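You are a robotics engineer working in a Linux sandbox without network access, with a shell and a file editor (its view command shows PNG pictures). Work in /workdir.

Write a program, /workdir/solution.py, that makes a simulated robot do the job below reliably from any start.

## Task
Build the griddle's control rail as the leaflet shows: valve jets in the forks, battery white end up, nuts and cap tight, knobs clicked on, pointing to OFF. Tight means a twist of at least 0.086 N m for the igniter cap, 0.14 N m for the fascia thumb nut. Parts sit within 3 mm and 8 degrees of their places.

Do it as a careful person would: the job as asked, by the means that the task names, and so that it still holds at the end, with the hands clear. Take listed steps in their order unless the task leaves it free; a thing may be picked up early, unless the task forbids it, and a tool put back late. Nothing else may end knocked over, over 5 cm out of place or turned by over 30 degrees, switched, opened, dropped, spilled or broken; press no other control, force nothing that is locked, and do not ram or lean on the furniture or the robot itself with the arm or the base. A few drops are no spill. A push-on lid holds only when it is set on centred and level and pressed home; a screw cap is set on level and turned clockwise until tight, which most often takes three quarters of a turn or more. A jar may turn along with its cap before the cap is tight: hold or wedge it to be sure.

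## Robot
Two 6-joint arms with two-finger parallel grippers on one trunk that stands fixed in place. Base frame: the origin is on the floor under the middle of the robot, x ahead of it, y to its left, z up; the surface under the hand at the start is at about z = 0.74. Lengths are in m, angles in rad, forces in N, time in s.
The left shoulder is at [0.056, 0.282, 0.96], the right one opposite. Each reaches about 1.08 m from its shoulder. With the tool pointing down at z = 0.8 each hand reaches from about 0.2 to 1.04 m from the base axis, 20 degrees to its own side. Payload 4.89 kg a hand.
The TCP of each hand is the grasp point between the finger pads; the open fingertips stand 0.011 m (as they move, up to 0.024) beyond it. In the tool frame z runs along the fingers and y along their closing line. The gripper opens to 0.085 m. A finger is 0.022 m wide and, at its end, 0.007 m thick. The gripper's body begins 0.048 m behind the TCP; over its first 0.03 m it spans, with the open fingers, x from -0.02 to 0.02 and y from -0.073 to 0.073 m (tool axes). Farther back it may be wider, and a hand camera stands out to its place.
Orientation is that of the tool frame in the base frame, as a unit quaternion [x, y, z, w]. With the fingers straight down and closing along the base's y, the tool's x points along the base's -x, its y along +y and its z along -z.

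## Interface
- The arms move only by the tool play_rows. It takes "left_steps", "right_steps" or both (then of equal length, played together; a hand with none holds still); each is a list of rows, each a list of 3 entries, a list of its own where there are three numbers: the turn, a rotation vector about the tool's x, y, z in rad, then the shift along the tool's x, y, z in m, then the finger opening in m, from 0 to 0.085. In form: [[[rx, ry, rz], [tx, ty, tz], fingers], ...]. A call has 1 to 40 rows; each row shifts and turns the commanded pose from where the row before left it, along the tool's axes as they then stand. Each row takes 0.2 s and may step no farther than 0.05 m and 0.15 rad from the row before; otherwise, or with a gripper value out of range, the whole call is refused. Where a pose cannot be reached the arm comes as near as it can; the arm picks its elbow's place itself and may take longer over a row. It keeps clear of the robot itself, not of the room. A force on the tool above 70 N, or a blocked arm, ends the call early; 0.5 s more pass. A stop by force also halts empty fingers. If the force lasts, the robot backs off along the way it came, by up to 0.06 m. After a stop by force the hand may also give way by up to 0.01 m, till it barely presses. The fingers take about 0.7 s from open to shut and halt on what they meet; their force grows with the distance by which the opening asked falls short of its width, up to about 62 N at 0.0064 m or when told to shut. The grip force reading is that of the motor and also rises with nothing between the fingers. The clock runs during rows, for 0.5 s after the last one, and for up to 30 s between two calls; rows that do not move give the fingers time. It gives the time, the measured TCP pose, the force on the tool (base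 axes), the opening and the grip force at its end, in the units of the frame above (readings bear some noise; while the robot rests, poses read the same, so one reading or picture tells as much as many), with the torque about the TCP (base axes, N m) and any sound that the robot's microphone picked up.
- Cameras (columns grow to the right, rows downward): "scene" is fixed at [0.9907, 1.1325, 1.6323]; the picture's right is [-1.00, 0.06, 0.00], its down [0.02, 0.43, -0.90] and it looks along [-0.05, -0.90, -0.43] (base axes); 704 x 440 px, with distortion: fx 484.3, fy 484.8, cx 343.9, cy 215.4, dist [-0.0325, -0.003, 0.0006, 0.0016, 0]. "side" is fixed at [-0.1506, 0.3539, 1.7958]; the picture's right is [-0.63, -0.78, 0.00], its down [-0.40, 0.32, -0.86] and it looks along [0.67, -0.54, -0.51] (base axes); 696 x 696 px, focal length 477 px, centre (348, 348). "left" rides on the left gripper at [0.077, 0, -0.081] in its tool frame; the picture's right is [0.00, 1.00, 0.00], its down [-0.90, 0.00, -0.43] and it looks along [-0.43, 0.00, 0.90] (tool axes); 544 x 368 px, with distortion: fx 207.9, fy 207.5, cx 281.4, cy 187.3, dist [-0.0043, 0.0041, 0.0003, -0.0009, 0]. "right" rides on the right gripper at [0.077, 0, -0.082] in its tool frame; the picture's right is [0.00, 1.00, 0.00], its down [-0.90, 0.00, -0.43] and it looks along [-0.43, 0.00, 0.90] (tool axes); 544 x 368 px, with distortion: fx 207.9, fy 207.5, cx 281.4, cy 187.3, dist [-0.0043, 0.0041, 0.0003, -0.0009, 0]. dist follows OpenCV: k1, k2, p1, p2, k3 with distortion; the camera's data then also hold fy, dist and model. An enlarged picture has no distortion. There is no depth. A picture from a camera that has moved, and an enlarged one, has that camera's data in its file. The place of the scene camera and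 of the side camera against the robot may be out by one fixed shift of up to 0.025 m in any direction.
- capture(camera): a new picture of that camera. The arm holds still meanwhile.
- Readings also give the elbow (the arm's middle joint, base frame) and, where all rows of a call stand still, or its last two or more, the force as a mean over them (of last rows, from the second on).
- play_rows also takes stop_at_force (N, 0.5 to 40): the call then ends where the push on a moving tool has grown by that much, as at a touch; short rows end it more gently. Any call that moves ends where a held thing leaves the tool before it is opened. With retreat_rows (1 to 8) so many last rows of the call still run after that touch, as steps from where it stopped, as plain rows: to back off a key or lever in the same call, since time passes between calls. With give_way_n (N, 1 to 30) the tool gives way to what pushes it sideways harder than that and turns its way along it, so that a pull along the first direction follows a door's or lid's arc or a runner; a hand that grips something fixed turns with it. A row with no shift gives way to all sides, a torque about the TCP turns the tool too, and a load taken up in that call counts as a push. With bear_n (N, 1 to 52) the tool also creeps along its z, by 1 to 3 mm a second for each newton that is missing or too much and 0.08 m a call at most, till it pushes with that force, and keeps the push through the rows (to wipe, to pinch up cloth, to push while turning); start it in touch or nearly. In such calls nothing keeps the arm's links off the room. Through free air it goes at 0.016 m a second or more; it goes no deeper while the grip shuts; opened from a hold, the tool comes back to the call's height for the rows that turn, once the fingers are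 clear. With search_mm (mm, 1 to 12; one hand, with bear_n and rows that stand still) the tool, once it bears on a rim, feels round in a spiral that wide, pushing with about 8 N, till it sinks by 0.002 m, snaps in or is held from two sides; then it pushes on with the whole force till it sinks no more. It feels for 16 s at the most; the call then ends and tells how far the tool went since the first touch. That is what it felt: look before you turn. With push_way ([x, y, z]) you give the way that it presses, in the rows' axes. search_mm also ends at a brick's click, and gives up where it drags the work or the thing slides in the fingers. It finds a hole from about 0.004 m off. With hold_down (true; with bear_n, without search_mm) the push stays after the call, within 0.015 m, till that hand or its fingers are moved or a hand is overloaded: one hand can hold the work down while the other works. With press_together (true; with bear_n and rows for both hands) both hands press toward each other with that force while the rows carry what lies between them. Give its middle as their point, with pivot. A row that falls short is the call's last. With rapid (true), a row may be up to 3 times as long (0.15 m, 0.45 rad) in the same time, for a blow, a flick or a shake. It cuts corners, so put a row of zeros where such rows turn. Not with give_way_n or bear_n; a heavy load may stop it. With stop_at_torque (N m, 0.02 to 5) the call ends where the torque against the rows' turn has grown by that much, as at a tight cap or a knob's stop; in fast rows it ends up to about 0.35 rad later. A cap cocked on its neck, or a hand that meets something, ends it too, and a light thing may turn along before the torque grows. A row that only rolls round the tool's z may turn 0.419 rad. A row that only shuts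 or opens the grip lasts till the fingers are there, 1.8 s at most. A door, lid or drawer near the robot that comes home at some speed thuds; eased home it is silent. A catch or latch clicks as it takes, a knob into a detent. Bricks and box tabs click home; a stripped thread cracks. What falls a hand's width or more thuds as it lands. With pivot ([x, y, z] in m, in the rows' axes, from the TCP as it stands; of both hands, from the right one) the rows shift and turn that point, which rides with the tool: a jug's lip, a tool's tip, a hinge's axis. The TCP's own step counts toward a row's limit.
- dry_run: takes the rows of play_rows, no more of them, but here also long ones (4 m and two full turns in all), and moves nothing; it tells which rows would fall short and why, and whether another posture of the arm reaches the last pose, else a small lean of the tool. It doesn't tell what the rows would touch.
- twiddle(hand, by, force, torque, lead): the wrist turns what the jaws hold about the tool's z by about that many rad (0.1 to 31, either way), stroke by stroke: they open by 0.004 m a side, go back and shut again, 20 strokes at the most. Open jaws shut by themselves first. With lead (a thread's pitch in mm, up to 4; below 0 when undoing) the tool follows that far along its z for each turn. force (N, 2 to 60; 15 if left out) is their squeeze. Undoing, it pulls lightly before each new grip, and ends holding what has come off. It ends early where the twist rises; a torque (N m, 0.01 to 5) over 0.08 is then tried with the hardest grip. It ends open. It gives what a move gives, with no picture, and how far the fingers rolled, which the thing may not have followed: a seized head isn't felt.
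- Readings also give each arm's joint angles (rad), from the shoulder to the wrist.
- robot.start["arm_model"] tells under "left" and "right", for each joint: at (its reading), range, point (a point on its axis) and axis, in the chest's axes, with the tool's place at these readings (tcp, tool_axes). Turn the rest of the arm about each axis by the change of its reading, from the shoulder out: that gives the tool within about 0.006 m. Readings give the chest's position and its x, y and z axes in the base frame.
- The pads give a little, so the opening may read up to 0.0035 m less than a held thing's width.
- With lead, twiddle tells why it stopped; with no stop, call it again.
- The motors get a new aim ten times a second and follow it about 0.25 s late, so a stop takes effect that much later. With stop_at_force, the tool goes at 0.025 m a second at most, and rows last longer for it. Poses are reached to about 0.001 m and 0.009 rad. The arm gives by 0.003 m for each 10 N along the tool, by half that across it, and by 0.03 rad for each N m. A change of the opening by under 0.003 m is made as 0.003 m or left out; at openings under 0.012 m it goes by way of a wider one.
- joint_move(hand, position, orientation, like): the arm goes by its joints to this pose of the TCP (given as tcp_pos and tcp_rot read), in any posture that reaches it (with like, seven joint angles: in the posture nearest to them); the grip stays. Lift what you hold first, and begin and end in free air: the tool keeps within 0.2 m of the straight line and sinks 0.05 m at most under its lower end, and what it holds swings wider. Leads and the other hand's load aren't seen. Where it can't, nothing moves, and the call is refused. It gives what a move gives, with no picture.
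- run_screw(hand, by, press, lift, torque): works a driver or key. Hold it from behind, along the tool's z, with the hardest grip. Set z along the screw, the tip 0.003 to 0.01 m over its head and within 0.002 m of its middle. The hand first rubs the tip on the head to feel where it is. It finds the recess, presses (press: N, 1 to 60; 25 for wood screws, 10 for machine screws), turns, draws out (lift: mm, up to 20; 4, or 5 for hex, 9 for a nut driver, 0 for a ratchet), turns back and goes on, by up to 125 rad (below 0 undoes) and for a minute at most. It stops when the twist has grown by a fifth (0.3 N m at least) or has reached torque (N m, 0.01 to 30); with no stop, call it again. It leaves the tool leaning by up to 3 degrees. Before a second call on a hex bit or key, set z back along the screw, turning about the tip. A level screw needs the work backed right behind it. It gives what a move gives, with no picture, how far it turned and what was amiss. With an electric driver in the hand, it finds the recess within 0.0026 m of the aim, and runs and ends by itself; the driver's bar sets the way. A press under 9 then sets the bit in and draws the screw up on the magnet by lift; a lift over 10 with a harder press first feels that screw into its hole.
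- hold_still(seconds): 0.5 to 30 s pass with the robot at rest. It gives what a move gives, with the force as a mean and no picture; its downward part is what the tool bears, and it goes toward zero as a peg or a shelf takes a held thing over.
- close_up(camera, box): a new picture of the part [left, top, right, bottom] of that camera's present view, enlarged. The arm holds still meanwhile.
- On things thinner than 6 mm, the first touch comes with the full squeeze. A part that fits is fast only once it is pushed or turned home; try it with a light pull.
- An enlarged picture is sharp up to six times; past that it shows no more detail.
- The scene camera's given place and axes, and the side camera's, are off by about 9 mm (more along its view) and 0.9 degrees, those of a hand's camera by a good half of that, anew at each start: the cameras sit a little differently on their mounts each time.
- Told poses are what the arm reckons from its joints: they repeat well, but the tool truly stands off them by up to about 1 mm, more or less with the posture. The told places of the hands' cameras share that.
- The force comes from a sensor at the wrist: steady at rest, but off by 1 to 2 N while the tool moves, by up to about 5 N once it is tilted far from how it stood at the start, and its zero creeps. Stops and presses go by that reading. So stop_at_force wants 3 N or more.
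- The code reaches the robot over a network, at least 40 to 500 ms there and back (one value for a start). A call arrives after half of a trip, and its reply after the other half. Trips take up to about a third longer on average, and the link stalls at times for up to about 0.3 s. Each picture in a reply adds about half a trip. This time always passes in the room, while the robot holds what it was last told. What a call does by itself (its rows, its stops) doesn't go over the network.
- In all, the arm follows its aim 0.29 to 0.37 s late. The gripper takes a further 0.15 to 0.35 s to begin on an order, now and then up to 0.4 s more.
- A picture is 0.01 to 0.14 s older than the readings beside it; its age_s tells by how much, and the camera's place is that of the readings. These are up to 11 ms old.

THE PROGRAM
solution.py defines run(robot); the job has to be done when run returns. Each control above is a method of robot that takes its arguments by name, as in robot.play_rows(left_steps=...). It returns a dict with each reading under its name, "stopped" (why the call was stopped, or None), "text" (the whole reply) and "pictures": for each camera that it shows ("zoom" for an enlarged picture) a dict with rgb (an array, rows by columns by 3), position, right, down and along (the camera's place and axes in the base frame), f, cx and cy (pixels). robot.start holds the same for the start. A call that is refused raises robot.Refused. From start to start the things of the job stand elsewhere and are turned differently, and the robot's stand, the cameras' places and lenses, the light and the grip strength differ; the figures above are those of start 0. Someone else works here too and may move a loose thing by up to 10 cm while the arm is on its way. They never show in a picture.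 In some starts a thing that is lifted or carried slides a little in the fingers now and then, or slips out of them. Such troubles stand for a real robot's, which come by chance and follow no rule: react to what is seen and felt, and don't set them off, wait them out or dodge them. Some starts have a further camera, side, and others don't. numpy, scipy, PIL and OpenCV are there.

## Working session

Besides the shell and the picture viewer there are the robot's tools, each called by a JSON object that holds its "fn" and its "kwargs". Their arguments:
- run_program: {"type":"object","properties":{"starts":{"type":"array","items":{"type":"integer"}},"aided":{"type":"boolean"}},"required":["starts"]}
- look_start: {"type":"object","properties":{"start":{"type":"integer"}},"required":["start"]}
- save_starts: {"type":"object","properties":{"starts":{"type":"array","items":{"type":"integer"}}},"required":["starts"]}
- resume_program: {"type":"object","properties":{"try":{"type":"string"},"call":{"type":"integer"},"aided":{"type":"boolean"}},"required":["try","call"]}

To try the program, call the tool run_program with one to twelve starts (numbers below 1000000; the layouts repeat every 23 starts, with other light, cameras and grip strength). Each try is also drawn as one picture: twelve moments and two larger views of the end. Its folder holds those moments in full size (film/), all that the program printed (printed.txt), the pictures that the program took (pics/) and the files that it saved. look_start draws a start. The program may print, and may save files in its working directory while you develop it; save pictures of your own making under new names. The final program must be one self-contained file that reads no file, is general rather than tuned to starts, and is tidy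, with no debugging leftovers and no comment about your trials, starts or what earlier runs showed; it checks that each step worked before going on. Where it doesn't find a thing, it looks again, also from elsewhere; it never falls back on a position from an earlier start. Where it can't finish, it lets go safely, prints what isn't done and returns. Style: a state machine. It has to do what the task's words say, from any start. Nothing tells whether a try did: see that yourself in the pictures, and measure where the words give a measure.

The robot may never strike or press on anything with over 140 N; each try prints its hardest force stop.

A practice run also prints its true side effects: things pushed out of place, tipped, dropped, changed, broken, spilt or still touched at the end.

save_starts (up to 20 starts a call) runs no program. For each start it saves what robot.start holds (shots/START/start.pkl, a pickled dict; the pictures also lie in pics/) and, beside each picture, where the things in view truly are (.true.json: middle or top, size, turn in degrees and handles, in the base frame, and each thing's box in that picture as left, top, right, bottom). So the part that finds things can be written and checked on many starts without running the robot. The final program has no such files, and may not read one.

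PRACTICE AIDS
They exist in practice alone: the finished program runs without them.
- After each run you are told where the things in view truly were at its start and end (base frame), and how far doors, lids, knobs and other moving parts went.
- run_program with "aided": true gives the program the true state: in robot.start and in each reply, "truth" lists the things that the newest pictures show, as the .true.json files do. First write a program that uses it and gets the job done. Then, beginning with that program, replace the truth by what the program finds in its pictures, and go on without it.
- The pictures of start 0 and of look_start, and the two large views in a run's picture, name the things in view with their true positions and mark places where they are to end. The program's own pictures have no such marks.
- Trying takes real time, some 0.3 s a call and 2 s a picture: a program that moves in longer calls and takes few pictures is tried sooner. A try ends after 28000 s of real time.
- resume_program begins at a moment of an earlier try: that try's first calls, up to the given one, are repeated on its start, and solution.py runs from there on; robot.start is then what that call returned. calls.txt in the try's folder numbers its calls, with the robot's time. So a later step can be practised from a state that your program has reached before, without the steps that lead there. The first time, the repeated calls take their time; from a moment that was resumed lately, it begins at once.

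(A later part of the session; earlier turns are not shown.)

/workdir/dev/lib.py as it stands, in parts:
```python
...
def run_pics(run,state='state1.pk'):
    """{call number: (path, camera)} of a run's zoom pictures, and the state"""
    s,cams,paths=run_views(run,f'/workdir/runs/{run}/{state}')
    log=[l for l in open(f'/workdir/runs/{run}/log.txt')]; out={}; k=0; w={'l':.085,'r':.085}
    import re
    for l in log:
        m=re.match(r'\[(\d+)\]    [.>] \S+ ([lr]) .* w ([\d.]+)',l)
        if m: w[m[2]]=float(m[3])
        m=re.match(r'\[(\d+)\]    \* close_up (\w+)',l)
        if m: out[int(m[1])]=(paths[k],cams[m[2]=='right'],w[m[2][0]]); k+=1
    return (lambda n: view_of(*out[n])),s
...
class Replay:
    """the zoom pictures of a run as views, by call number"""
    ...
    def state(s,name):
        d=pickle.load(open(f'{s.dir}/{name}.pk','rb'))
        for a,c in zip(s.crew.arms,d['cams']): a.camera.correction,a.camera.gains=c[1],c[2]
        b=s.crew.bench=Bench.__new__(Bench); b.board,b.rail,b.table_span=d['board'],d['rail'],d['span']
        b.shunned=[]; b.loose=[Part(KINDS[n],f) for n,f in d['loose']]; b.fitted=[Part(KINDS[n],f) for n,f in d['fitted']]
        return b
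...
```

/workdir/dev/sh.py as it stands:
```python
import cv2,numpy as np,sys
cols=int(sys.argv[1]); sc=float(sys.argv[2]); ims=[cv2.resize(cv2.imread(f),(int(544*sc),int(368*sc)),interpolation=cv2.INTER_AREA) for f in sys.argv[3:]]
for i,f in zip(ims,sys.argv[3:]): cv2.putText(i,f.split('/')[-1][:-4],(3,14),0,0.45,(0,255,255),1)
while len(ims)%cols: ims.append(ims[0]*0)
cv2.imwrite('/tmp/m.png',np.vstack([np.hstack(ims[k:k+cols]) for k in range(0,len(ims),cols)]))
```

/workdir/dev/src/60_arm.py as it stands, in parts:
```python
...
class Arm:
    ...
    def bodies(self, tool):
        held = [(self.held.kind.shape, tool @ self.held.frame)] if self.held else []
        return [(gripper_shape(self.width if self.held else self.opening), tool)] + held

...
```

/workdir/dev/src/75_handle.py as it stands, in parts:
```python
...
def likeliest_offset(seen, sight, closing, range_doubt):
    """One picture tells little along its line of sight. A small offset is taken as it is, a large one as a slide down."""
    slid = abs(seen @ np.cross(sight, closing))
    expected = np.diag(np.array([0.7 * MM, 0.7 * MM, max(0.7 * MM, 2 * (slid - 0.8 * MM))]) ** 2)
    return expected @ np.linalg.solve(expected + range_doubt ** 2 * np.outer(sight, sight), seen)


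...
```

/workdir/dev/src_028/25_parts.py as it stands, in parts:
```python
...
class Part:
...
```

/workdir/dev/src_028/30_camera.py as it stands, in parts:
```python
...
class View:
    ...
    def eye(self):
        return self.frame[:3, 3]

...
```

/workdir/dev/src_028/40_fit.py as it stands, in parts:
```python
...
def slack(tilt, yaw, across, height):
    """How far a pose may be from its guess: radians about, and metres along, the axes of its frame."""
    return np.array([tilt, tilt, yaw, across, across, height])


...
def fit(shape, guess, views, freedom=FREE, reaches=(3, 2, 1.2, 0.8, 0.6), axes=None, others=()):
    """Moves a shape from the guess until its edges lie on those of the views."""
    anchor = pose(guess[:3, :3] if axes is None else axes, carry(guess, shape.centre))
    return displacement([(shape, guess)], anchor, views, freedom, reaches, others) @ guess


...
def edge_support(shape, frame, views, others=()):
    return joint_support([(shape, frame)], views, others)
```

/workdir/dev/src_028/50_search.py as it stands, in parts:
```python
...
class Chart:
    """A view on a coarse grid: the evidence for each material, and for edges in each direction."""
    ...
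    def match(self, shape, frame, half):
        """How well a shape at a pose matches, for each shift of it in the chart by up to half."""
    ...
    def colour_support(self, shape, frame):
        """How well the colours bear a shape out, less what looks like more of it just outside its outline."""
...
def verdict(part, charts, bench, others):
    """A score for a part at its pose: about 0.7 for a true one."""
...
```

```bash
cd /workdir/dev; sed -i 's/2 \* (slid - 0.8 \* MM)/2 * (slid - MM)/' src/75_handle.py; cat > lg.sh <<'EOF'
#!/bin/bash
# lg.sh RUN FROM_CALL [N] [WIDTH]: filtered log from a call number on
python3 - "$@" <<'PY'
import sys,re
run,n=sys.argv[1],int(sys.argv[2]); N=int(sys.argv[3]) if len(sys.argv)>3 else 60; W=int(sys.argv[4]) if len(sys.argv)>4 else 260
k=0
for l in open(f'/workdir/runs/{run}/log.txt'):
    m=re.match(r'\[(\d+)\]',l)
    if not m or int(m[1])<n or re.match(r'\[\d+\]    [.*]',l) or re.search('STATE|SAVED|truth',l): continue
    l=re.sub(r' +',' ',l.rstrip().replace('the force on the tool changed by as much as was asked','touch').replace('array',''))
    print(l[:W]); k+=1
    if k>=N: break
PY
EOF
./lg.sh 033_start106 256 34; echo; ./lg.sh 033_start108 222 22; echo; ./lg.sh 033_start110 228 30
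```

```text
[257] twists [0.22 0.27]
[260] after 0.86 [ 0.04 -0.1 -0.01 -0.38 0.25 -0.1 ]
[260] DONE nut
[260] MOVE nut [637. 25.5 750.8] yaw -0.7 tilt 89.7 s 0.74 ('left', False, 0.0012) [ 0.6828 -0.0347 0.763 ]
[262] refound nut [637.3 25.8 750.8] yaw -1.4 tilt 89.5 s 0.77 [0.3488 0.3311 0.0119]
[264] > 13 l {'stop_at_force': 5} [649.8 25.7 777.8] F [-0.9 0.8 -1.3] M [-0.1 0.11 0.08] w 0.0275 stopped in row 13 (left hand): touch
[265] SETBACK the fingers met something on the way to the nut
[266] > hold_still r {'seconds': 0.5} [ 479.2 -600.2 1050.8] F [-0.1 0.4 -0.6] M [-0.06 0.01 0.03] w 0.0851
[278] track 0.76 [-0. -0. 0.23 0. 0.56 0.59]
[278] still there knob [ 749. -419. 753.9] yaw 157.4 tilt 111.3 s 0.80 0.8273
[278] still there knob [ 665.5 -252.4 765.5] yaw 70.2 tilt 0.0 s 0.80 0.7932
[278] still there cap [626.4 -36.6 753.6] yaw -179.7 tilt 90.9 s 0.81 0.8129
[278] still there knob [ 940.5 -242.4 765.5] yaw 137.3 tilt 0.0 s 0.76 0.8197
[278] still there knob [ 896.3 -356.2 765.3] yaw -171.3 tilt 0.0 s 0.79 0.8121
[278] still there battery [612.2 6.3 765.6] yaw 145.7 tilt 0.0 s 0.87 0.8762
[283] inspect [0.6331 0.0245 0.7522] ['nut', 'battery', 'barrel', 'cap', 'knob'] nut [637. 25.6 751.1] yaw 1.4 tilt 89.7 s 0.70
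[283] HAVE knob [ 749. -419. 753.9] yaw 157.4 tilt 111.3 s 0.80
[283] HAVE knob [ 665.5 -252.4 765.5] yaw 70.2 tilt 0.0 s 0.80
[283] HAVE cap [626.4 -36.6 753.6] yaw -179.7 tilt 90.9 s 0.81
[283] HAVE knob [ 940.5 -242.4 765.5] yaw 137.3 tilt 0.0 s 0.76
[283] HAVE knob [ 896.3 -356.2 765.3] yaw -171.3 tilt 0.0 s 0.79
[283] HAVE battery [612.2 6.3 765.6] yaw 145.7 tilt 0.0 s 0.87
[283] HAVE nut [637. 25.6 751.1] yaw 1.4 tilt 89.7 s 0.70
[283] MOVE nut [637. 25.6 751.1] yaw 1.4 tilt 89.7 s 0.70 ('left', False, 0.0012) [ 0.6904 -0.027 0.763 ]
[285] refound nut [637.2 24.9 751.1] yaw -2.8 tilt 89.6 s 0.82 [ 0.1832 -0.638 -0.0181]
[287] > 12 l {'stop_at_force': 5} [637.7 19.5 771.5] F [ 0.2 0.6 -0.2] M [-0.07 0.04 0.07] w 0.0272
[289] shut 0.0215 0.0221
[290] > 7 l {'stop_at_force': 11} [637.5 19.7 801.7] F [ 0. 0.7 -0.3] M [-0.11 0.03 0.04] w 0.0221
[292] hold 0.73 0.77 0.73 [-0. 0.02 1.66 -2.93 0.52 4.15] [0.12 0.6 0.4 ]
[294] > 4 l {'stop_at_force': 4} [683.7 -27.9 789.2] F [-0.1 0. -0.9] M [0.01 0.04 0.01] w 0.0221
[295] > 10 l {'stop_at_force': 3} [683.9 -28.1 784.1] F [-0.2 0.1 -0.2] M [-0.01 0. 0. ] w 0.0221 stopped in row 8 (left hand): touch
[301] inspect [ 0.6828 -0.0276 0.7629] ['nut'] nut [682.6 -27.3 763.6] yaw 5.8 tilt 86.5 s 0.61
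[301] MOVE nut [682.6 -27.3 763.6] yaw 5.8 tilt 86.5 s 0.61 ('right', False, 0.004) [ 0.6953 -0.0395 0.755 ]
[304] refound nut [681.6 -28.8 763.3] yaw 3.0 tilt 86.6 s 0.70 [-0.9418 -1.5328 -0.2546]

[224] > 10 r {'stop_at_force': 4} [ 796.1 -145.3 838.7] F [-0.4 -1.2 -1.6] M [-0.07 -0.13 0.01] w 0.0221 stopped in row 7 (right hand): touch
[224] touch (7.76, ([ 1.12, -0.53]), ([ 0.06, -0.06, 0.14]))
[225] > 6 r {'bear_n': 10} [ 795.7 -145.3 830.3] F [-0.7 -2.4 9.1] M [-0.21 -0.06 0.01] w 0.0221
[225] height (-0.64, ([ 0.88, -0.68]), ([-0.16, -0.29, 0.14]))
[226] > 6 r {'bear_n': 2} [ 795.7 -145.3 830.3] F [ 1.7 -2.3 0. ] M [-0.09 -0.17 0.03] w 0.0221
[229] after 0.77 [ 0.18 0.07 -0.32 -0.22 0.28 0.17]
[229] DONE valve
[229] MOVE fascia [ 922.9 -186.9 756.6] yaw -7.5 tilt 0.9 s 0.76 False [ 0.922 -0.1855 0.7521]
[235] refound fascia [ 923. -186.3 756.9] yaw -7.7 tilt 0.5 s 0.43 [0.1567 0.6121 0.2989]
[235] SETBACK the fascia is not where it was
[236] > hold_still r {'seconds': 0.5} [ 894.1 -415.6 828.6] F [-0.8 0.4 -0.4] M [-0.04 -0.11 0. ] w 0.0
[250] track 0.69 [ 0. 0. -0.05 0.23 -0.63 0.05]
[250] still there knob [ 653.8 -414.1 765.2] yaw 152.8 tilt 0.0 s 0.78 0.7168
[250] still there knob [ 719.8 -311.4 765.3] yaw 166.2 tilt 0.0 s 0.76 0.7151
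[250] still there knob [ 781.5 -346.8 765.3] yaw 91.2 tilt 0.0 s 0.75 0.7231
[250] still there knob [ 810.5 -419.5 764.8] yaw 0.2 tilt 0.0 s 0.77 0.7034
[250] still there battery [626.8 -2.8 765.2] yaw 100.3 tilt 0.0 s 0.83 0.7435
[250] still there nut [ 697.5 -103.8 758.5] yaw -57.2 tilt 0.0 s 0.61 0.6299
[250] still there cap [ 587.8 -125.2 752.8] yaw 36.3 tilt 179.0 s 0.87 0.7535
[250] fascia matches [0.42]
[254] inspect [ 0.6905 -0.2498 0.7641] ['nut'] nut [ 689.9 -249.6 757.6] yaw -48.3 tilt 0.2 s 0.66
[254] HAVE knob [ 653.8 -414.1 765.2] yaw 152.8 tilt 0.0 s 0.78

[230] > 10 r {'stop_at_force': 4} [845.3 -35.2 830.2] F [ 0. -0.2 0.6] M [0.01 0. 0.01] w 0.022 stopped in row 10 (right hand): touch
[230] touch (0.56, ([0.31, 0.05]), ([ 0.17, -0.03, -0.07]))
[231] > 6 r {'bear_n': 10} [845.3 -35.2 830.2] F [-1.5 -1.2 8.9] M [-0.02 0.16 0.02] w 0.022
[231] height (0.55, ([ 0.31, -0.03]), ([ 0.06, -0.03, -0.07]))
[232] > 6 r {'bear_n': 2} [845.3 -35.2 830.2] F [ 0.3 -0.5 0.6] M [0.05 0.02 0.01] w 0.022
[235] after 0.8 [-0.06 -0.18 -0.33 -0.04 -0.22 0.46]
[235] DONE valve
[235] MOVE fascia [ 974.5 -114. 757.2] yaw -0.1 tilt 0.0 s 0.86 False [ 0.9419 -0.1339 0.7518]
[240] refound fascia [ 974.5 -114.5 757.4] yaw -0.2 tilt 0.0 s 0.81 [ 0.0344 -0.4682 0.2045]
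[242] > 8 l {'stop_at_force': 6} [971.7 115.9 782.4] F [0.3 0.1 0.2] M [-0.01 0.03 0.01] w 0.0
[245] > 8 r {'stop_at_force': 6} [ 973.7 -346.2 780.3] F [-0.4 -0.5 0.5] M [ 0.05 -0.07 -0.01] w 0.0
[248] > 6 l {'bear_n': 18, 'press_together': True} [971.8 106.6 781.7] F [-1.3 18.9 3.9] M [ 0.29 0.15 -0.02] w 0.0
[248] span -5.8201
[249] > 12 l {'bear_n': 18, 'press_together': True} [938.9 86.9 781.7] F [-1.1 19.4 4.2] M [0.4 0.27 0. ] w 0.0
[249] span -7.2148
[251] MOVE fascia [ 941.9 -133.9 757.2] yaw -0.1 tilt 0.0 s 0.86 ('right', True, 0.004) [ 0.8447 -0.1141 0.8178]
[257] track 0.75 [ 0. 0. -0.21 0.49 0.14 -0.09]
[259] refound fascia [ 940.4 -134.3 757.1] yaw -0.9 tilt 0.0 s 0.00 [-1.4777 -0.4617 -0.1233]
[259] SETBACK the fascia is not where it was
[260] > hold_still r {'seconds': 0.5} [ 942.4 -149.9 839.1] F [-0.5 -0.4 0.4] M [ 0.03 -0.08 -0.01] w 0.0692
[273] track 0.78 [ 0. 0. 0.26 -0.36 -0.28 0.38]
[273] still there nut [ 704.4 -302.9 758.4] yaw -151.5 tilt 0.0 s 0.72 0.7007
[273] still there nut [ 681.5 -204. 746.2] yaw -19.7 tilt 0.0 s 0.82 0.7537
[273] still there cap [ 741.3 -111. 765.4] yaw -91.0 tilt 0.0 s 0.89 0.8615
[273] still there knob [ 868.9 -373.1 764.8] yaw 67.4 tilt 0.0 s 0.79 0.8462
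[273] still there knob [ 935.1 -414.9 764.3] yaw -151.3 tilt 0.0 s 0.82 -0.2829
[273] still there knob [ 883.4 -527.7 764.8] yaw -12.8 tilt 0.0 s 0.81 0.8785
[273] still there knob [ 790.5 -547. 758.3] yaw 40.1 tilt 26.1 s 0.81 0.8247
[273] still there battery [666.7 -43.2 764.7] yaw 58.2 tilt 0.0 s 0.90 0.8995
[273] fascia matches [0.42]
```

```bash
cd /workdir/dev; python3 sh.py 2 1.3 ../runs/033_start108/refound_235.jpg ../runs/033_start110/refound_259.jpg; cat src/50_search.py
```

```text
# --------------------------------------------------------------------------
# Finding loose parts
# --------------------------------------------------------------------------

PART_MATERIALS = ("brass", "black", "red", "brown", "green", "white", "steel", "sage")
GOOD_SCORE, FAIR_SCORE = 0.6, 0.45


@dataclass
class Seed:
    """A patch of a picture that nothing known explains."""
    point: np.ndarray
    kinds: list
    promise: float


class Chart:
    """A view on a coarse grid: the evidence for each material, and for edges in each direction."""

    PITCH, DIRECTIONS, BORDER = 1.4 * MM, 6, 70

    def __init__(self, view, bench, bodies):
        self.view, self.bench = view, bench
        distance = np.linalg.norm(view.on_level((view.size - 1) / 2, bench.level + 0.015) - view.eye)
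        self.zoom = min(1.0, distance / (view.focal * self.PITCH))
        self.size = np.round(view.size * self.zoom).astype(int)
        colours = colours_of(cv2.resize(view.balanced(), self.size, interpolation=cv2.INTER_AREA))
        self.alike = likeness(colours)
        pixels = (np.dstack(np.meshgrid(*map(np.arange, self.size))) + 0.5) / self.zoom - 0.5
        places = view.on_level(pixels, bench.level)
        self.off_table = ~bench.on_table(view.on_level(pixels, bench.level - BOARD_HEIGHT), -2 * MM)
        on_plate = bench.over(NAME_PLATE, places, 4 * MM)
        grounds = (("mat", bench.on_board(places, 6 * MM)), ("wood", ~bench.on_board(places, -5 * MM)), ("white", on_plate))
        self.ground = np.max([np.where(there, self.alike[MATERIALS.index(name)], -3) for name, there in grounds], axis=0)
        lightness, plain = colours[..., 2], bench.on_board(places, -4 * MM) & ~on_plate
        self.sharp = (np.hypot(*np.gradient(lightness)) > 0.04) & plain
        bends = [4 * ndimage.gaussian_filter(lightness, 2, order) for order in ((2, 0), (0, 2), (1, 1))]
        self.pitted = ((bends[0] + bends[1]) / 2 - np.hypot((bends[0] - bends[1]) / 2, bends[2]) > 0.05) & plain
        self.hidden = cv2.dilate(view.outlines(view.blockers, self.zoom), disc(2)) > 0
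        self.explain(bodies)

    def explain(self, bodies):
        """Takes the given shapes as known."""
        self.known = (cv2.dilate(self.view.outlines(bodies, self.zoom), disc(2.4)) > 0) | self.off_table
        best = self.alike[[MATERIALS.index(name) for name in PART_MATERIALS]].max(axis=0)
        evidence = np.clip(np.minimum(self.alike - self.ground, self.alike - best + 2.5) / 2, -1, 1)
        self.evidence = (np.where(self.known, np.minimum(evidence, 0.2), evidence) * ~self.hidden).astype(np.float32)
        unknown = ~self.known & ~self.hidden
        rough = cv2.morphologyEx((self.sharp & unknown).astype(np.uint8), cv2.MORPH_CLOSE, disc(3)) > 0
        pits = cv2.dilate((self.pitted & unknown).astype(np.uint8), disc(6)) > 0
        self.odd = ((best > self.ground + 1.5) | rough | pits) & unknown
        self.__dict__.pop("layers", None)

    def seeds(self):
        """The middles of the patches that nothing known explains, each with the kinds of part that it may be."""
        odd = cv2.morphologyEx(self.odd.astype(np.uint8), cv2.MORPH_OPEN, disc(1)) > 0

        def density(mask):
            return cv2.GaussianBlur((mask & odd).astype(np.float32), (0, 0), 4.5)

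        def share_of(names):
            return density(np.any([self.evidence[MATERIALS.index(name)] > 0.6 for name in names], axis=0))

        def peaks(image, least):
            return np.argwhere((image > least) & (image == cv2.dilate(image, disc(9))))

        shares = {kind: share_of(kind.telltales) for kind in KINDS.values() if kind.telltales}
        coloured, seeds = share_of(("brass", "black", "red", "brown", "green")), []
        for cell in np.vstack([peaks(coloured, 0.1), peaks(density(odd) - coloured + 2 * density(self.pitted), 0.15)]):
            pixel = (cell[::-1] + 0.5) / self.zoom - 0.5
            ranks = {kind: float(share[tuple(cell)]) for kind, share in shares.items()}
            if coloured[tuple(cell)] < 0.25 and self.bench.missing(KINDS["nut"]):
                ranks[KINDS["nut"]] += 2.5 * self.nut_match(self.view.on_level(pixel, self.bench.level + 0.003))
            kinds = sorted((kind for kind in ranks if ranks[kind] > 0.08), key=ranks.get, reverse=True)
            if kinds:
                ground = self.bench.ground(self.view.on_level(pixel, self.bench.level + 0.012))
                seeds.append(Seed(self.view.on_level(pixel, ground + 0.012), kinds, min(ranks[kinds[0]], 1)))
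        return seeds

    def nut_match(self, centre):
        """A nut is as grey as the board, so only its edges give it away."""
        rotations = [np.eye(3)] + [swing(Z, axis) for axis in sphere_points(40)]
        return max(self.match(NUT, pose(rotation, centre - rotation @ NUT.centre), 6).max() for rotation in rotations) - 0.06

    def layers(self):
        tones = cv2.resize(self.view.tones, 2 * self.size, interpolation=cv2.INTER_AREA)
        across, down = (cv2.Sobel(tones, cv2.CV_32F, *order, scale=0.125) for order in ((1, 0), (0, 1)))
        doubled = np.mean((across + 1j * down) ** 2, axis=2)
        slope = np.sqrt(np.abs(doubled))
        strength = slope ** 2 / (slope ** 2 + 0.045 ** 2)
        edges = []
        for direction in np.arange(self.DIRECTIONS) * np.pi / self.DIRECTIONS:
            layer = strength * np.maximum(0, np.cos(np.angle(doubled) - 2 * direction)) ** 2
            layer = cv2.GaussianBlur(cv2.resize(layer.astype(np.float32), self.size, interpolation=cv2.INTER_AREA),
                                     (0, 0), 0.7)
            edges.append((layer - 0.7 * cv2.blur(layer, (13, 13))) * np.where(self.known, 0.4, 1) * ~self.hidden)
        layers = np.concatenate([edges, self.evidence]).astype(np.float32)
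        return np.pad(layers, ((0, 0), (self.BORDER,) * 2, (self.BORDER,) * 2))

    def match(self, shape, frame, half):
        """How well a shape at a pose matches, for each shift of it in the chart by up to half."""
        edges, faces = shape.aspect(carry(inverse(frame), self.view.eye))
        points = np.vstack([shape.edge_points[edges], shape.face_points[faces],
                            shape.edge_points[edges] + MM * shape.tangents[edges]])
        pixels = (self.view.project(carry(frame, points))[0] + 0.5) * self.zoom - 0.5
        count = len(edges) + len(faces)
        runs = pixels[count:] - pixels[:len(edges)]
        directions = np.round(np.arctan2(-runs[:, 0], runs[:, 1]) / np.pi * self.DIRECTIONS) % self.DIRECTIONS
        layers = np.concatenate([directions.astype(int), self.DIRECTIONS + shape.face_materials[faces]])
        windows = np.lib.stride_tricks.sliding_window_view(self.layers, (2 * half + 1,) * 2, axis=(1, 2))
        corners = np.clip(np.round(pixels[:count]).astype(int) + self.BORDER - half, 0,
                          np.array(windows.shape[2:0:-1]) - 1)
        patches = windows[layers, corners[:, 1], corners[:, 0]]
        return patches[:len(edges)].mean(axis=0) + 0.3 * patches[len(edges):].mean(axis=0)

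    def colour_support(self, shape, frame):
        """How well the colours bear a shape out, less what looks like more of it just outside its outline."""
        faces = shape.seen_faces(carry(inverse(frame), self.view.eye))
        pixels = (self.view.project(carry(frame, shape.face_points[faces]))[0] + 0.5) * self.zoom
        columns, rows = np.clip(pixels.astype(int), 0, self.size - 1).T
        materials = shape.face_materials[faces]
        inside = np.minimum(self.evidence[materials, rows, columns] + 0.4, 1).mean()
        outline = self.view.outlines([(shape, frame)], self.zoom)
        ring = cv2.dilate(outline, disc(3)) > cv2.dilate(outline, disc(1))
        spill = np.any(self.evidence[np.unique(materials)][:, ring] > 0.6, axis=0).mean() if ring.any() else 1.0
        return float(inside - 1.5 * spill)


def orientations(kind, upright):
    """The orientations to try: standing only, or all the others."""
    step = np.radians(10 if upright else 18)
    spins = [turn(Z, angle) for angle in np.arange(0, kind.period - 0.01, step)] or [np.eye(3)]
    if upright:
        return spins
    axes = np.vstack([sphere_points(150 if kind.period else 400), circle_points(24), -Z])
    return [swing(Z, axis) @ spin for axis in axes for spin in spins]


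def likely_poses(shape, rotations, charts, point, span, lows, most):
    """The best few poses of a shape near a point, with its lowest corner at one of the given levels."""
    across = np.arange(-span, span + MM, 1.5 * MM)
    heights = np.arange(min(lows), max(lows) + shape.radius + 2 * MM, 2 * MM)
    centres = np.stack(np.meshgrid(heights, point[0] + across, point[1] + across, indexing="ij"), -1)[..., [1, 2, 0]]
    middle = np.array([point[0], point[1], np.mean(lows) + 0.6 * shape.radius])
    lookups = []
    for chart in charts:
        shifts = np.round((chart.view.project(centres)[0] - chart.view.project(middle)[0]) * chart.zoom).astype(int)
        half = min(np.abs(shifts).max(), 40)
        columns, rows = np.moveaxis(np.clip(shifts + half, 0, 2 * half), -1, 0)
        lookups.append((chart, half, rows * (2 * half + 1) + columns))
    found = []
    for rotation in rotations:
        rise = -np.min((shape.corners - shape.centre) @ rotation[2])
        floors = np.unique(np.round((np.array(lows) + rise - heights[0]) / (2 * MM)).astype(int))
        frame = pose(rotation, middle - rotation @ shape.centre)
        total = sum(chart.match(shape, frame, half).ravel()[index[floors]] for chart, half, index in lookups)
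        found.append((total.max(), shifted(frame, centres[floors].reshape(-1, 3)[total.argmax()] - middle)))
    chosen = []
    for _, frame in sorted(found, key=lambda entry: -entry[0]):
        if all(np.trace(frame[:3, :3].T @ other[:3, :3]) < 2.85 for other in chosen):
            chosen.append(frame)
            if len(chosen) == most:
                break
    return chosen


def respun(shape, frame, views, others=()):
    """Only a knob's pointer and the corners of the barrel's foot show their spin, so it is searched for in steps."""
    for span, step in {KNOB: ((30, 3), (2, 0.5)), BARREL: ((45, 3), (2, 0.5))}.get(shape, ()):
        frame = max((frame @ pose(turn(Z, angle)) for angle in np.radians(np.arange(-span, span + 0.1, step))),
                    key=lambda frame: edge_support(shape, frame, views, others))
    return frame


def verdict(part, charts, bench, others):
    """A score for a part at its pose: about 0.7 for a true one."""
    shape, frame = part.body
    views = [chart.view for chart in charts]
    edges = edge_support(shape, frame, views, others)
    if shape is FASCIA and any(edge_support(shape, shifted(frame, along * frame[:3, 1]), views, others) > edges
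                               for along in (DIAL_PITCH, -DIAL_PITCH)):
        return 0.0
    if any(np.linalg.norm(carry(place, other.centre) - part.centre) < 0.01 for other, place in others if other is shape):
        return 0.0
    colours = np.mean([chart.colour_support(shape, frame) for chart in charts])
    points = carry(frame, shape.face_points[::5])
    play = min([bench.clearance(shape, frame)]
               + [np.percentile(other.depths(carry(inverse(place), points)), 3) for other, place in others
                  if np.linalg.norm(carry(place, other.centre) - part.centre) < other.radius + shape.radius])
    return edges + 0.3 * (min(colours, 0.6) - 0.6) - 40 * max(-play - 0.002, 0) - 5 * max(play - 0.003, 0)


def settled(kind, guess, charts, bench, others, reaches=(4, 3, 2, 1.3, 0.8, 0.6)):
    """The part fitted to the charts' views. One that nearly stands on a level is set down flat."""
    shape, views = kind.shape, [chart.view for chart in charts]
    part = Part(kind, fit(shape, guess, views, FREE, reaches, others=others))
    part.score = verdict(part, charts, bench, others)
    if abs(part.frame[2, 2]) > np.cos(0.14):
        frame = pose(swing(part.frame[:3, 2], Z * np.sign(part.frame[2, 2])) @ part.frame[:3, :3])
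        frame = shifted(frame, part.centre - carry(frame, shape.centre))
        frame = shifted(frame, -bench.clearance(shape, frame) * Z)
        flat = Part(kind, fit(shape, frame, views, slack(1e-4, 0.3, 0.01, 0.0007), (1.5, 1, 0.6), np.eye(3), others))
        flat.score = verdict(flat, charts, bench, others) + 0.02
        if flat.score > part.score - 0.03:
            return flat
    return part


def identify(kinds, point, charts, bench, others, span=0.024):
    """The part that best explains the charts near a point, or None."""
    around = point + (span + 0.02) * np.vstack([circle_points(8), np.zeros(3)])
    grounds = bench.ground(around)
    near = [(shape, frame) for shape, frame in others
            if shape.depths(carry(inverse(frame), point[None]))[0] < span + 0.05]
    best = None
    for upright in (True, False):
        lows = np.unique(grounds) if upright else np.arange(grounds.min(), grounds.max() + MM, 4 * MM)
        for kind in kinds:
            for guess in likely_poses(kind.shape, orientations(kind, upright), charts, point, span, lows,
                                      3 if upright else 10):
                part = settled(kind, guess, charts, bench, near)
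                if best is None or part.score > best.score:
                    best = part
        if best is not None and best.score > GOOD_SCORE:
            break
    if best is None:
        return None
    best.frame = respun(*best.body, [chart.view for chart in charts], near)
    if not best.kind.period:  # a round part's frame gets a level y axis, along which the fingers can close
        best.frame = best.frame @ pose(turn(Z, np.arctan2(best.frame[2, 1], best.frame[2, 0])))
    best.score = verdict(best, charts, bench, near) + 0.02
    return best if best.score > FAIR_SCORE else None


def right_way_round(frame, views):
    """The fascia's pose or its reverse, whichever has the red HI marks toward +y and IGNITE toward -x."""
    patch = np.array([(x, y, 0) for x in np.arange(-3, 3.1, 0.5) for y in np.arange(-3, 3.1, 0.5)])
    marks = [(patch + (0, y + 20.5, 10.8), patch + (0, y - 20.5, 10.8), 0) for y in SOCKETS]
    marks.append((patch * (0.7, 3.5, 1) + (-21, 0, 10.8), patch * (0.7, 3.5, 1) + (21, 0, 10.8), 1))
    lead = 0.0
    for view in views:
        colours = colours_of(view.balanced())
        for *places, channel in marks:
            places = [carry(frame, place * MM) for place in places]
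            if all(view.shows(place).all() for place in places):
                here, opposite = (View.sample(colours, view.project(place)[0])[:, channel].mean() for place in places)
                lead += here - opposite
    return frame if lead > 0 else frame @ pose(turn(Z, np.pi))


def rested(frame, bench):
    """The fascia's pose with all four of its corners on the ground, if they nearly are."""
    corners = carry(frame, FASCIA.corners[np.abs(FASCIA.corners[:, 2]) < MM])
    feet = np.column_stack([corners[:, :2], bench.ground(corners, -2 * MM)])
    if np.abs(feet - corners).max() > 5 * MM:
        return frame
    rotation = Rotation.align_vectors(feet - feet.mean(axis=0), corners - corners.mean(axis=0))[0].as_matrix()
    return pose(rotation, feet.mean(axis=0)) @ pose(None, -corners.mean(axis=0)) @ frame


def find_fascia(views, bench, heights, others):
    """The fascia, with its face at about one of those heights over the board, or None.

    It is found by its long green face with the four pale dials.
    """
    def pattern(x, y):
        spans = (-29, 29), (-215, 215)
        return 1.5 * (within(x, y, spans) & (off_sockets(x, y) > 0.028)) - 0.5 * within(x, y, spans, 0.016)

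    sage, green, found = MATERIALS.index("sage"), [], []
    for view in views:
        alike = likeness(colours_of(cv2.pyrDown(view.balanced())))
        green.append(np.clip(alike[sage] - np.delete(alike, sage, 0).max(axis=0) + 0.5, 0, 1))
    for height in heights:
        grid = Grid(shifted(bench.board, height * Z), (-0.3, 0.32), (-0.8, 0.75), 0.004)
        found.append(grid.best_fit(grid.mosaic(views, green), pattern, 0.24, np.radians(np.arange(-90, 90, 1.5))))
    trace("fascia matches", [round(match, 2) for match, _ in found])  #dev
    fits = [fit(FASCIA, shifted(frame, (drop - FASCIA_TOP) * Z) @ pose(turn(Y, roll)), views,
                slack(0.1, 0.05, 0.01, 0.004), (8, 6, 4, 3, 2, 1.5, 1), others=others)
            for match, frame in found if match > 0.15
            for drop, roll in ((0.005, 0), (-0.007, 0), (0, 0.2), (0, -0.2))]
    best = max((Part(KINDS["fascia"], frame, edge_support(FASCIA, frame, views, others)) for frame in fits),
               key=lambda part: part.score, default=None)
    if best is None or best.score < 0.35:
        return None
    best.frame = rested(right_way_round(best.frame, views), bench)
    return best


def still_there(part, charts, bench):
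    """Whether the charts that show a part's place still show the part."""
    shape, frame = part.body
    others = bench.bodies(without=[part])
    points = carry(frame, shape.face_points[::7])
    charts = [chart for chart in charts if chart.view.shows(points, others=others).mean() > 0.3]
    if not charts:
        return True
    views = [chart.view for chart in charts]
    found = Part(part.kind, fit(shape, frame, views, slack(0.01, 0.03, 0.002, 0.001), (2, 1.5, 1), np.eye(3), others))
    trace("still there", describe(part), verdict(found, charts, bench, others))  #dev
    return verdict(found, charts, bench, others) > FAIR_SCORE


def track_assembly(bench, views, point, freedom, reaches, others=()):
    """Follows the rail, with what is on it, to where the views show it. Returns its motion."""
    motion = displacement(bench.assembly(), pose(None, point), views, freedom, reaches, others)
    support = joint_support(moved(bench.assembly(), motion), views, others)
    trace("track", round(support, 2), tw(pose(None, point), motion @ pose(None, point)))  #dev
    if support < 0.48:
        raise Setback("the rail is not where it was")
    bench.move_assembly(motion)
    return motion


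def find_assembly(bench, views):
    """Finds the rail in views of the whole bench, wherever it may have got to."""
    freedom, reaches = slack(1e-4, 0.03, 0.01, 0.001), (9, 6, 4, 3, 2, 1.3, 1)
    try:
        track_assembly(bench, views, bench.rail[:3, 3], freedom, reaches)
    except Setback:
        cover = next((part for part in bench.fitted if part.kind.name == "fascia"), None)
        if cover is None:
            bench.move_assembly(find_bar(views, bench.board) @ inverse(bench.rail))
        elif found := find_fascia(views, bench, [cover.frame[2, 3] + FASCIA_TOP - bench.level], []):
            bench.move_assembly(found.frame @ inverse(cover.frame))
        track_assembly(bench, views, bench.rail[:3, 3], freedom, reaches)
```

View /tmp/m.png

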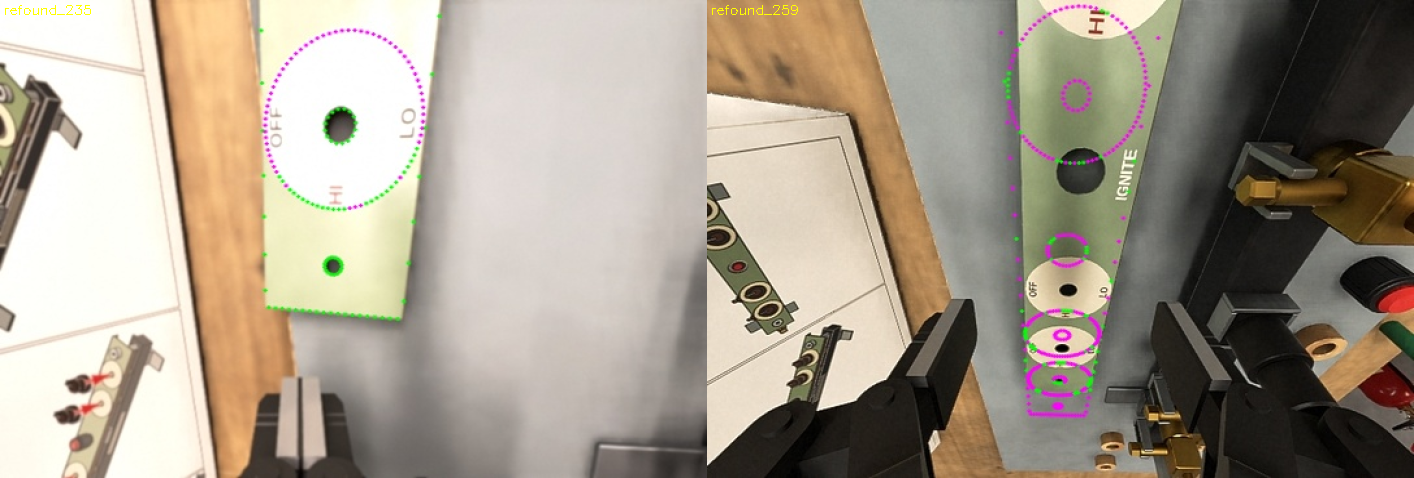

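```bash
cd /workdir/runs; grep -h "refound fascia" 02[4-9]*/log.txt 03*/log.txt | sed -E 's/.* s ([-0-9.]+) .*/\1/' | sort -n | tr '\n' ' '; echo; grep -H "refound" 02[6-9]*/log.txt 03*/log.txt | grep -v fascia | awk '{for(i=1;i<=NF;i++) if($i=="s") s=$(i+1); if (s<0.6) print}' | cut -c1-200; sed -n 1,40p ../dev/src/15_materials.py
```

```text
0.00 0.43 0.47 0.49 0.53 0.55 0.58 0.59 0.64 0.65 0.68 0.68 0.68 0.69 0.70 0.71 0.72 0.72 0.72 0.73 0.73 0.74 0.75 0.75 0.75 0.75 0.77 0.77 0.78 0.78 0.79 0.79 0.79 0.79 0.80 0.80 0.80 0.80 0.80 0.80 0.81 0.81 0.81 0.81 0.81 0.82 0.82 0.82 0.82 0.82 0.83 0.83 0.83 0.83 0.83 0.84 0.84 0.84 0.84 0.84 0.84 0.84 0.85 0.85 0.85 0.85 0.86 0.86 0.86 0.86 0.86 0.86 0.86 0.86 0.87 0.87 0.87 0.88 0.88 0.88 0.88 0.89 0.89 0.89 0.89 0.90 0.90 0.90 0.91 0.91 
026_start37/log.txt:[356] refound nut [684.6 -18.5 763.2] yaw 76.8 tilt 88.9 s 0.58 [ 0.5074 -0.094  -0.0694]
026_start41/log.txt:[393] refound cap [ 741.  -111.7  767. ] yaw 0.2 tilt 0.0 s -0.35 [-0.2011  0.0307 -0.0018]
026_start45/log.txt:[345] refound nut [783.1 109.8 763.9] yaw 87.9 tilt 89.9 s 0.46 [-0.1106  0.1838 -0.0188]
026_start45/log.txt:[404] refound nut [783.9 110.7 763.8] yaw -92.5 tilt 90.2 s 0.46 [-0.2333 -0.0769 -0.0165]
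026_start45/log.txt:[461] refound nut [783.8 113.2 761.7] yaw -53.9 tilt 85.8 s 0.50 [ 0.3506 -0.261   0.0034]
026_start45/log.txt:[479] refound nut [784.  110.  763.7] yaw 81.8 tilt 89.2 s 0.56 [ 0.1285 -0.0586  0.0031]
026_start45/log.txt:[513] refound nut [ 810.1 -153.6  765.5] yaw 151.2 tilt 115.1 s 0.56 [-0.5595 -1.7112 -0.0075]
026_start45/log.txt:[566] refound nut [783.2 111.1 763.5] yaw 89.8 tilt 90.3 s 0.47 [-0.0989  0.3118  0.0087]
026_start45/log.txt:[608] refound nut [808.6 -63.7 766.5] yaw 176.9 tilt 116.0 s 0.37 [-1.537  -0.8977 -0.0098]
027_start45/log.txt:[311] refound nut [687.7  41.2 751.7] yaw 177.5 tilt 90.5 s 0.51 [ 0.3319 -0.0011 -0.0777]
027_start45/log.txt:[527] refound knob [ 745.1 -139.8  765.6] yaw -13.7 tilt 0.0 s -0.36 [ 0.1738 -0.4991  0.002 ]
027_start49/log.txt:[204] refound valve [692.8 200.5 783.4] yaw -92.5 tilt 0.0 s 0.45 [-2.4371 -0.3138 -0.0169]
027_start60/log.txt:[308] refound nut [630.  -38.3 759.4] yaw 43.4 tilt 4.8 s -0.15 [-1.9509  0.1993 -0.0254]
027_start60/log.txt:[362] refound nut [695.5 -30.1 762.5] yaw -91.5 tilt 0.0 s 0.56 [-0.5933 -0.5711 -0.0776]
027_start74/log.txt:[221] refound nut [ 690.4 -150.9  758.3] yaw -110.4 tilt 0.0 s 0.53 [ 0.0631  0.1444 -0.0799]
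027_start74/log.txt:[270] refound nut [681.  -12.3 762.1] yaw 7.0 tilt 86.2 s 0.20 [ 1.151  -1.0399  0.0244]
028_start43/log.txt:[448] refound knob [ 966.4 -248.5  765.8] yaw 152.8 tilt 0.0 s -0.36 [-0.1173 -0.1751 -0.    ]
028_start88/log.txt:[292] refound nut [ 740.3 -351.7  759.1] yaw -170.5 tilt 0.0 s 0.58 [-0.0383 -0.3709 -0.0326]
033_start103/log.txt:[340] refound battery [720.3 -42.2 777.9] yaw 149.1 tilt 0.0 s 0.39 [ 0.3998 -0.9279 -0.0607]
033_start111/log.txt:[315] refound nut [ 738.8 -351.1  758.9] yaw 153.8 tilt 0.0 s 0.59 [-0.0581  0.3372 -0.0429]
033_start113/log.txt:[334] refound nut [ 740.8 -300.3  758.8] yaw -50.2 tilt 0.0 s 0.59 [-0.08    0.43   -0.0634]

# --------------------------------------------------------------------------
# Materials. A colour is (log red/green, log blue/green, log lightness) beside the grey of the board;
# each material has one or more shades, given as a colour and its spread.
# --------------------------------------------------------------------------

SHADES = {
    "mat": [((0, 0, -0.03), (0.025, 0.025, 0.17)), ((0.01, 0, -0.45), (0.03, 0.03, 0.22))],
    "wood": [((0.22, -0.27, -0.1), (0.045, 0.05, 0.2)), ((0.24, -0.27, -0.5), (0.045, 0.05, 0.22))],
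    "brass": [((0.28, -0.6, -0.72), (0.06, 0.1, 0.27)), ((0.16, -0.5, -0.1), (0.07, 0.14, 0.27)),
              ((0.03, -0.12, 0.4), (0.035, 0.12, 0.12))],
    "black": [((0.03, -0.02, -1.35), (0.045, 0.04, 0.35))],
    "red": [((1.15, -0.07, -0.5), (0.2, 0.06, 0.3))],
    "brown": [((0.34, -0.16, -0.8), (0.05, 0.035, 0.22)), ((0.22, -0.09, -0.95), (0.05, 0.03, 0.35))],
    "green": [((-0.4, -0.35, -0.82), (0.16, 0.07, 0.22))],
    "white": [((0.05, -0.05, 0.28), (0.045, 0.045, 0.18))],
    "steel": [((0.02, 0, -0.12), (0.03, 0.03, 0.25)), ((0, 0.01, -0.6), (0.03, 0.03, 0.3))],
    "sage": [((-0.03, -0.18, 0.15), (0.04, 0.045, 0.2))],
    "beech": [((0.2, -0.28, 0.05), (0.06, 0.07, 0.25))],
    "other": [((0.2, -0.2, -0.4), (0.5, 0.4, 0.7))],
}
MATERIALS = list(SHADES)
BLACK_LEVEL, BOARD_GREY = 24, 150


def colours_of(rgb):
    tones = np.log(rgb.astype(np.float32) + BLACK_LEVEL)
    return np.stack([tones[..., 0] - tones[..., 1], tones[..., 2] - tones[..., 1],
                     tones.mean(axis=-1) - np.log(BOARD_GREY + BLACK_LEVEL)], axis=-1).astype(np.float32)


def likeness(colours):
    """The log likelihood of each material, along a new first axis."""
    def density(middle, spread):
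        distance = np.sum(((colours - np.float32(middle)) / np.float32(spread)) ** 2, axis=-1)
        return (1 + distance / 5) ** -4 / np.float32(np.prod(spread))
    return np.log([sum(density(*shade) for shade in shades) / len(shades) + 0.05 for shades in SHADES.values()])
```

```bash
cd /workdir/dev; sed -n 80,120p lib.py; grep -H "refound fascia" ../runs/02[4-9]*/log.txt ../runs/03*/log.txt | awk '{for(i=1;i<=NF;i++) if($i=="s") s=$(i+1); if (s<0.62) print}' | cut -c1-200
```

```text
            m=_re.match(r'\[(\d+)\]    [.>] \S+ ([lr]) .* w ([\d.]+)',l)
            if m: w[m[2]]=float(m[3])
            m=_re.match(r'\[(\d+)\]    \* close_up (\w+)',l)
            if m and k<len(paths): s.shots[int(m[1])]=(paths[k],s.cams[m[2]],w[m[2][0]]); k+=1
    def __call__(s,a,b=None): return view_of(*s.shots[a]) if b is None else [s(n) for n in s.shots if a<=n<=b]
    def state(s,name):
        d=pickle.load(open(f'{s.dir}/{name}.pk','rb'))
        for a,c in zip(s.crew.arms,d['cams']): a.camera.correction,a.camera.gains=c[1],c[2]
        b=s.crew.bench=Bench.__new__(Bench); b.board,b.rail,b.table_span=d['board'],d['rail'],d['span']
        b.shunned=[]; b.loose=[Part(KINDS[n],f) for n,f in d['loose']]; b.fitted=[Part(KINDS[n],f) for n,f in d['fitted']]
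        return b
def truth_of(*a): pass
NAMES={'gas valve':'valve','igniter barrel':'barrel','control fascia':'fascia','fascia thumb nut':'nut','igniter battery':'battery','igniter cap':'cap','burner knob':'knob'}
def first_survey(run):
    """calibrated first survey of a run: replay, bench, views, truth (cached)"""
    r=Replay(run); path=r.dir+'/cal.pk'; calls=list(r.shots); sv=[r(n) for n in calls[:5]]
    if not _os.path.exists(path):
        board=find_board(sv,TABLE_LEVEL)
        for c in r.cams.values(): balance(c,sv,board)
        board,rail=calibrate(board,board,sv,(16,12,9,6,4,3)); out=[]
        g=[r(n) for n in calls[5:19]]
        for h in ('right','left'): out.append(measure_camera(board,rail,[v for v in g+sv if v.camera is r.cams[h]]))
        rail=flattened(blend(out[0][1],out[1][1],0.5),(out[0][1][2,3]+out[1][1][2,3])/2)
        b=Bench(flattened(blend(out[0][0],out[1][0],0.5),rail[2,3]),rail,sv)
        pickle.dump(dict(board=b.board,rail=b.rail,span=b.table_span,loose=[],fitted=[],cams=[(0,r.cams[h].correction,r.cams[h].gains) for h in HANDS]),open(path,'wb'))
    b=r.state('cal')
    T=eval(next(l for l in r.log if ' truth [' in l).split(' truth ')[1])
    return r,b,sv,[(NAMES[t[0]],np.array(t[1]),t[3]) for t in T if t[0] in NAMES]
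../runs/024_start34/log.txt:[208] refound fascia [946.4 -22.5 758. ] yaw -174.8 tilt 0.9 s 0.55 [-0.5387 -0.0148  0.7168]
../runs/026_start32/log.txt:[232] refound fascia [ 975.3 -115.6  757.8] yaw -0.1 tilt 0.0 s 0.58 [-0.0967 -0.5755  0.0422]
../runs/026_start36/log.txt:[211] refound fascia [992.6  31.6 758.5] yaw -176.6 tilt 0.7 s 0.47 [ 0.0426 -0.7128  0.0658]
../runs/027_start57/log.txt:[213] refound fascia [946.3 -22.6 758.5] yaw -174.5 tilt 0.5 s 0.53 [-0.314   0.1197  0.7777]
../runs/033_start103/log.txt:[222] refound fascia [946.7 -21.8 758.9] yaw -174.4 tilt 0.3 s 0.59 [-1.1337  0.5949  0.1175]
../runs/033_start108/log.txt:[235] refound fascia [ 923.  -186.3  756.9] yaw -7.7 tilt 0.5 s 0.43 [0.1567 0.6121 0.2989]
../runs/033_start108/log.txt:[259] refound fascia [ 923.3 -186.2  757.1] yaw -7.7 tilt 0.6 s 0.49 [-0.0422  0.9117  0.3071]
../runs/033_start110/log.txt:[259] refound fascia [ 940.4 -134.3  757.1] yaw -0.9 tilt 0.0 s 0.00 [-1.4777 -0.4617 -0.1233]
```

```bash
cd /workdir/dev; cat > _y.py <<'EOF'
from lib import *
for run,n,st in (('033_start108',235,'state5'),('033_start108',259,'state5'),('026_start36',211,'state5'),('027_start57',213,'state5'),('033_start103',222,'state5'),('033_start110',259,'state5')):
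    r=Replay(run); b=r.state(st)
    calls=[c for c in r.shots if n-4<=c<=n]; views=[r(c) for c in calls]
    if run=='033_start110': views=views[-1:]
    part=next(p for p in b.loose if p.kind.name=='fascia')
    if run=='033_start110': part.frame[:2,3]=(0.9419,-0.1339)
    shape,frame=part.body; others=b.bodies(without=[part])
    f=fit(shape, frame, views, slack(0.03, 0.2, 0.005, 0.0006), (9,6,4,3,2,1.3,0.8,0.6), np.eye(3), others)
    ch=[Chart(v,b,others) for v in views]
    print(run,calls,round(edge_support(shape,f,views,others),2),[round(edge_support(shape,f,[v],others),2) for v in views],[round(c.colour_support(shape,f),2) for c in ch],round(verdict(Part(part.kind,f),ch,b,others),2))
EOF
python3 _y.py
```

```text
033_start108 [233, 235] 0.74 [0.63, 0.81] [-1.43, 0.56] 0.43
033_start108 [257, 259] 0.78 [0.78, 0.79] [-1.4, 0.58] 0.48
026_start36 [209, 211] 0.83 [0.79, 0.89] [0.54, -1.45] 0.51
027_start57 [211, 213] 0.84 [0.8, 0.9] [0.53, -1.11] 0.57
033_start103 [220, 222] 0.87 [0.85, 0.91] [0.52, -1.19] 0.59
033_start110 [257, 259] 0.26 [0.26] [-0.14] 0.0
```

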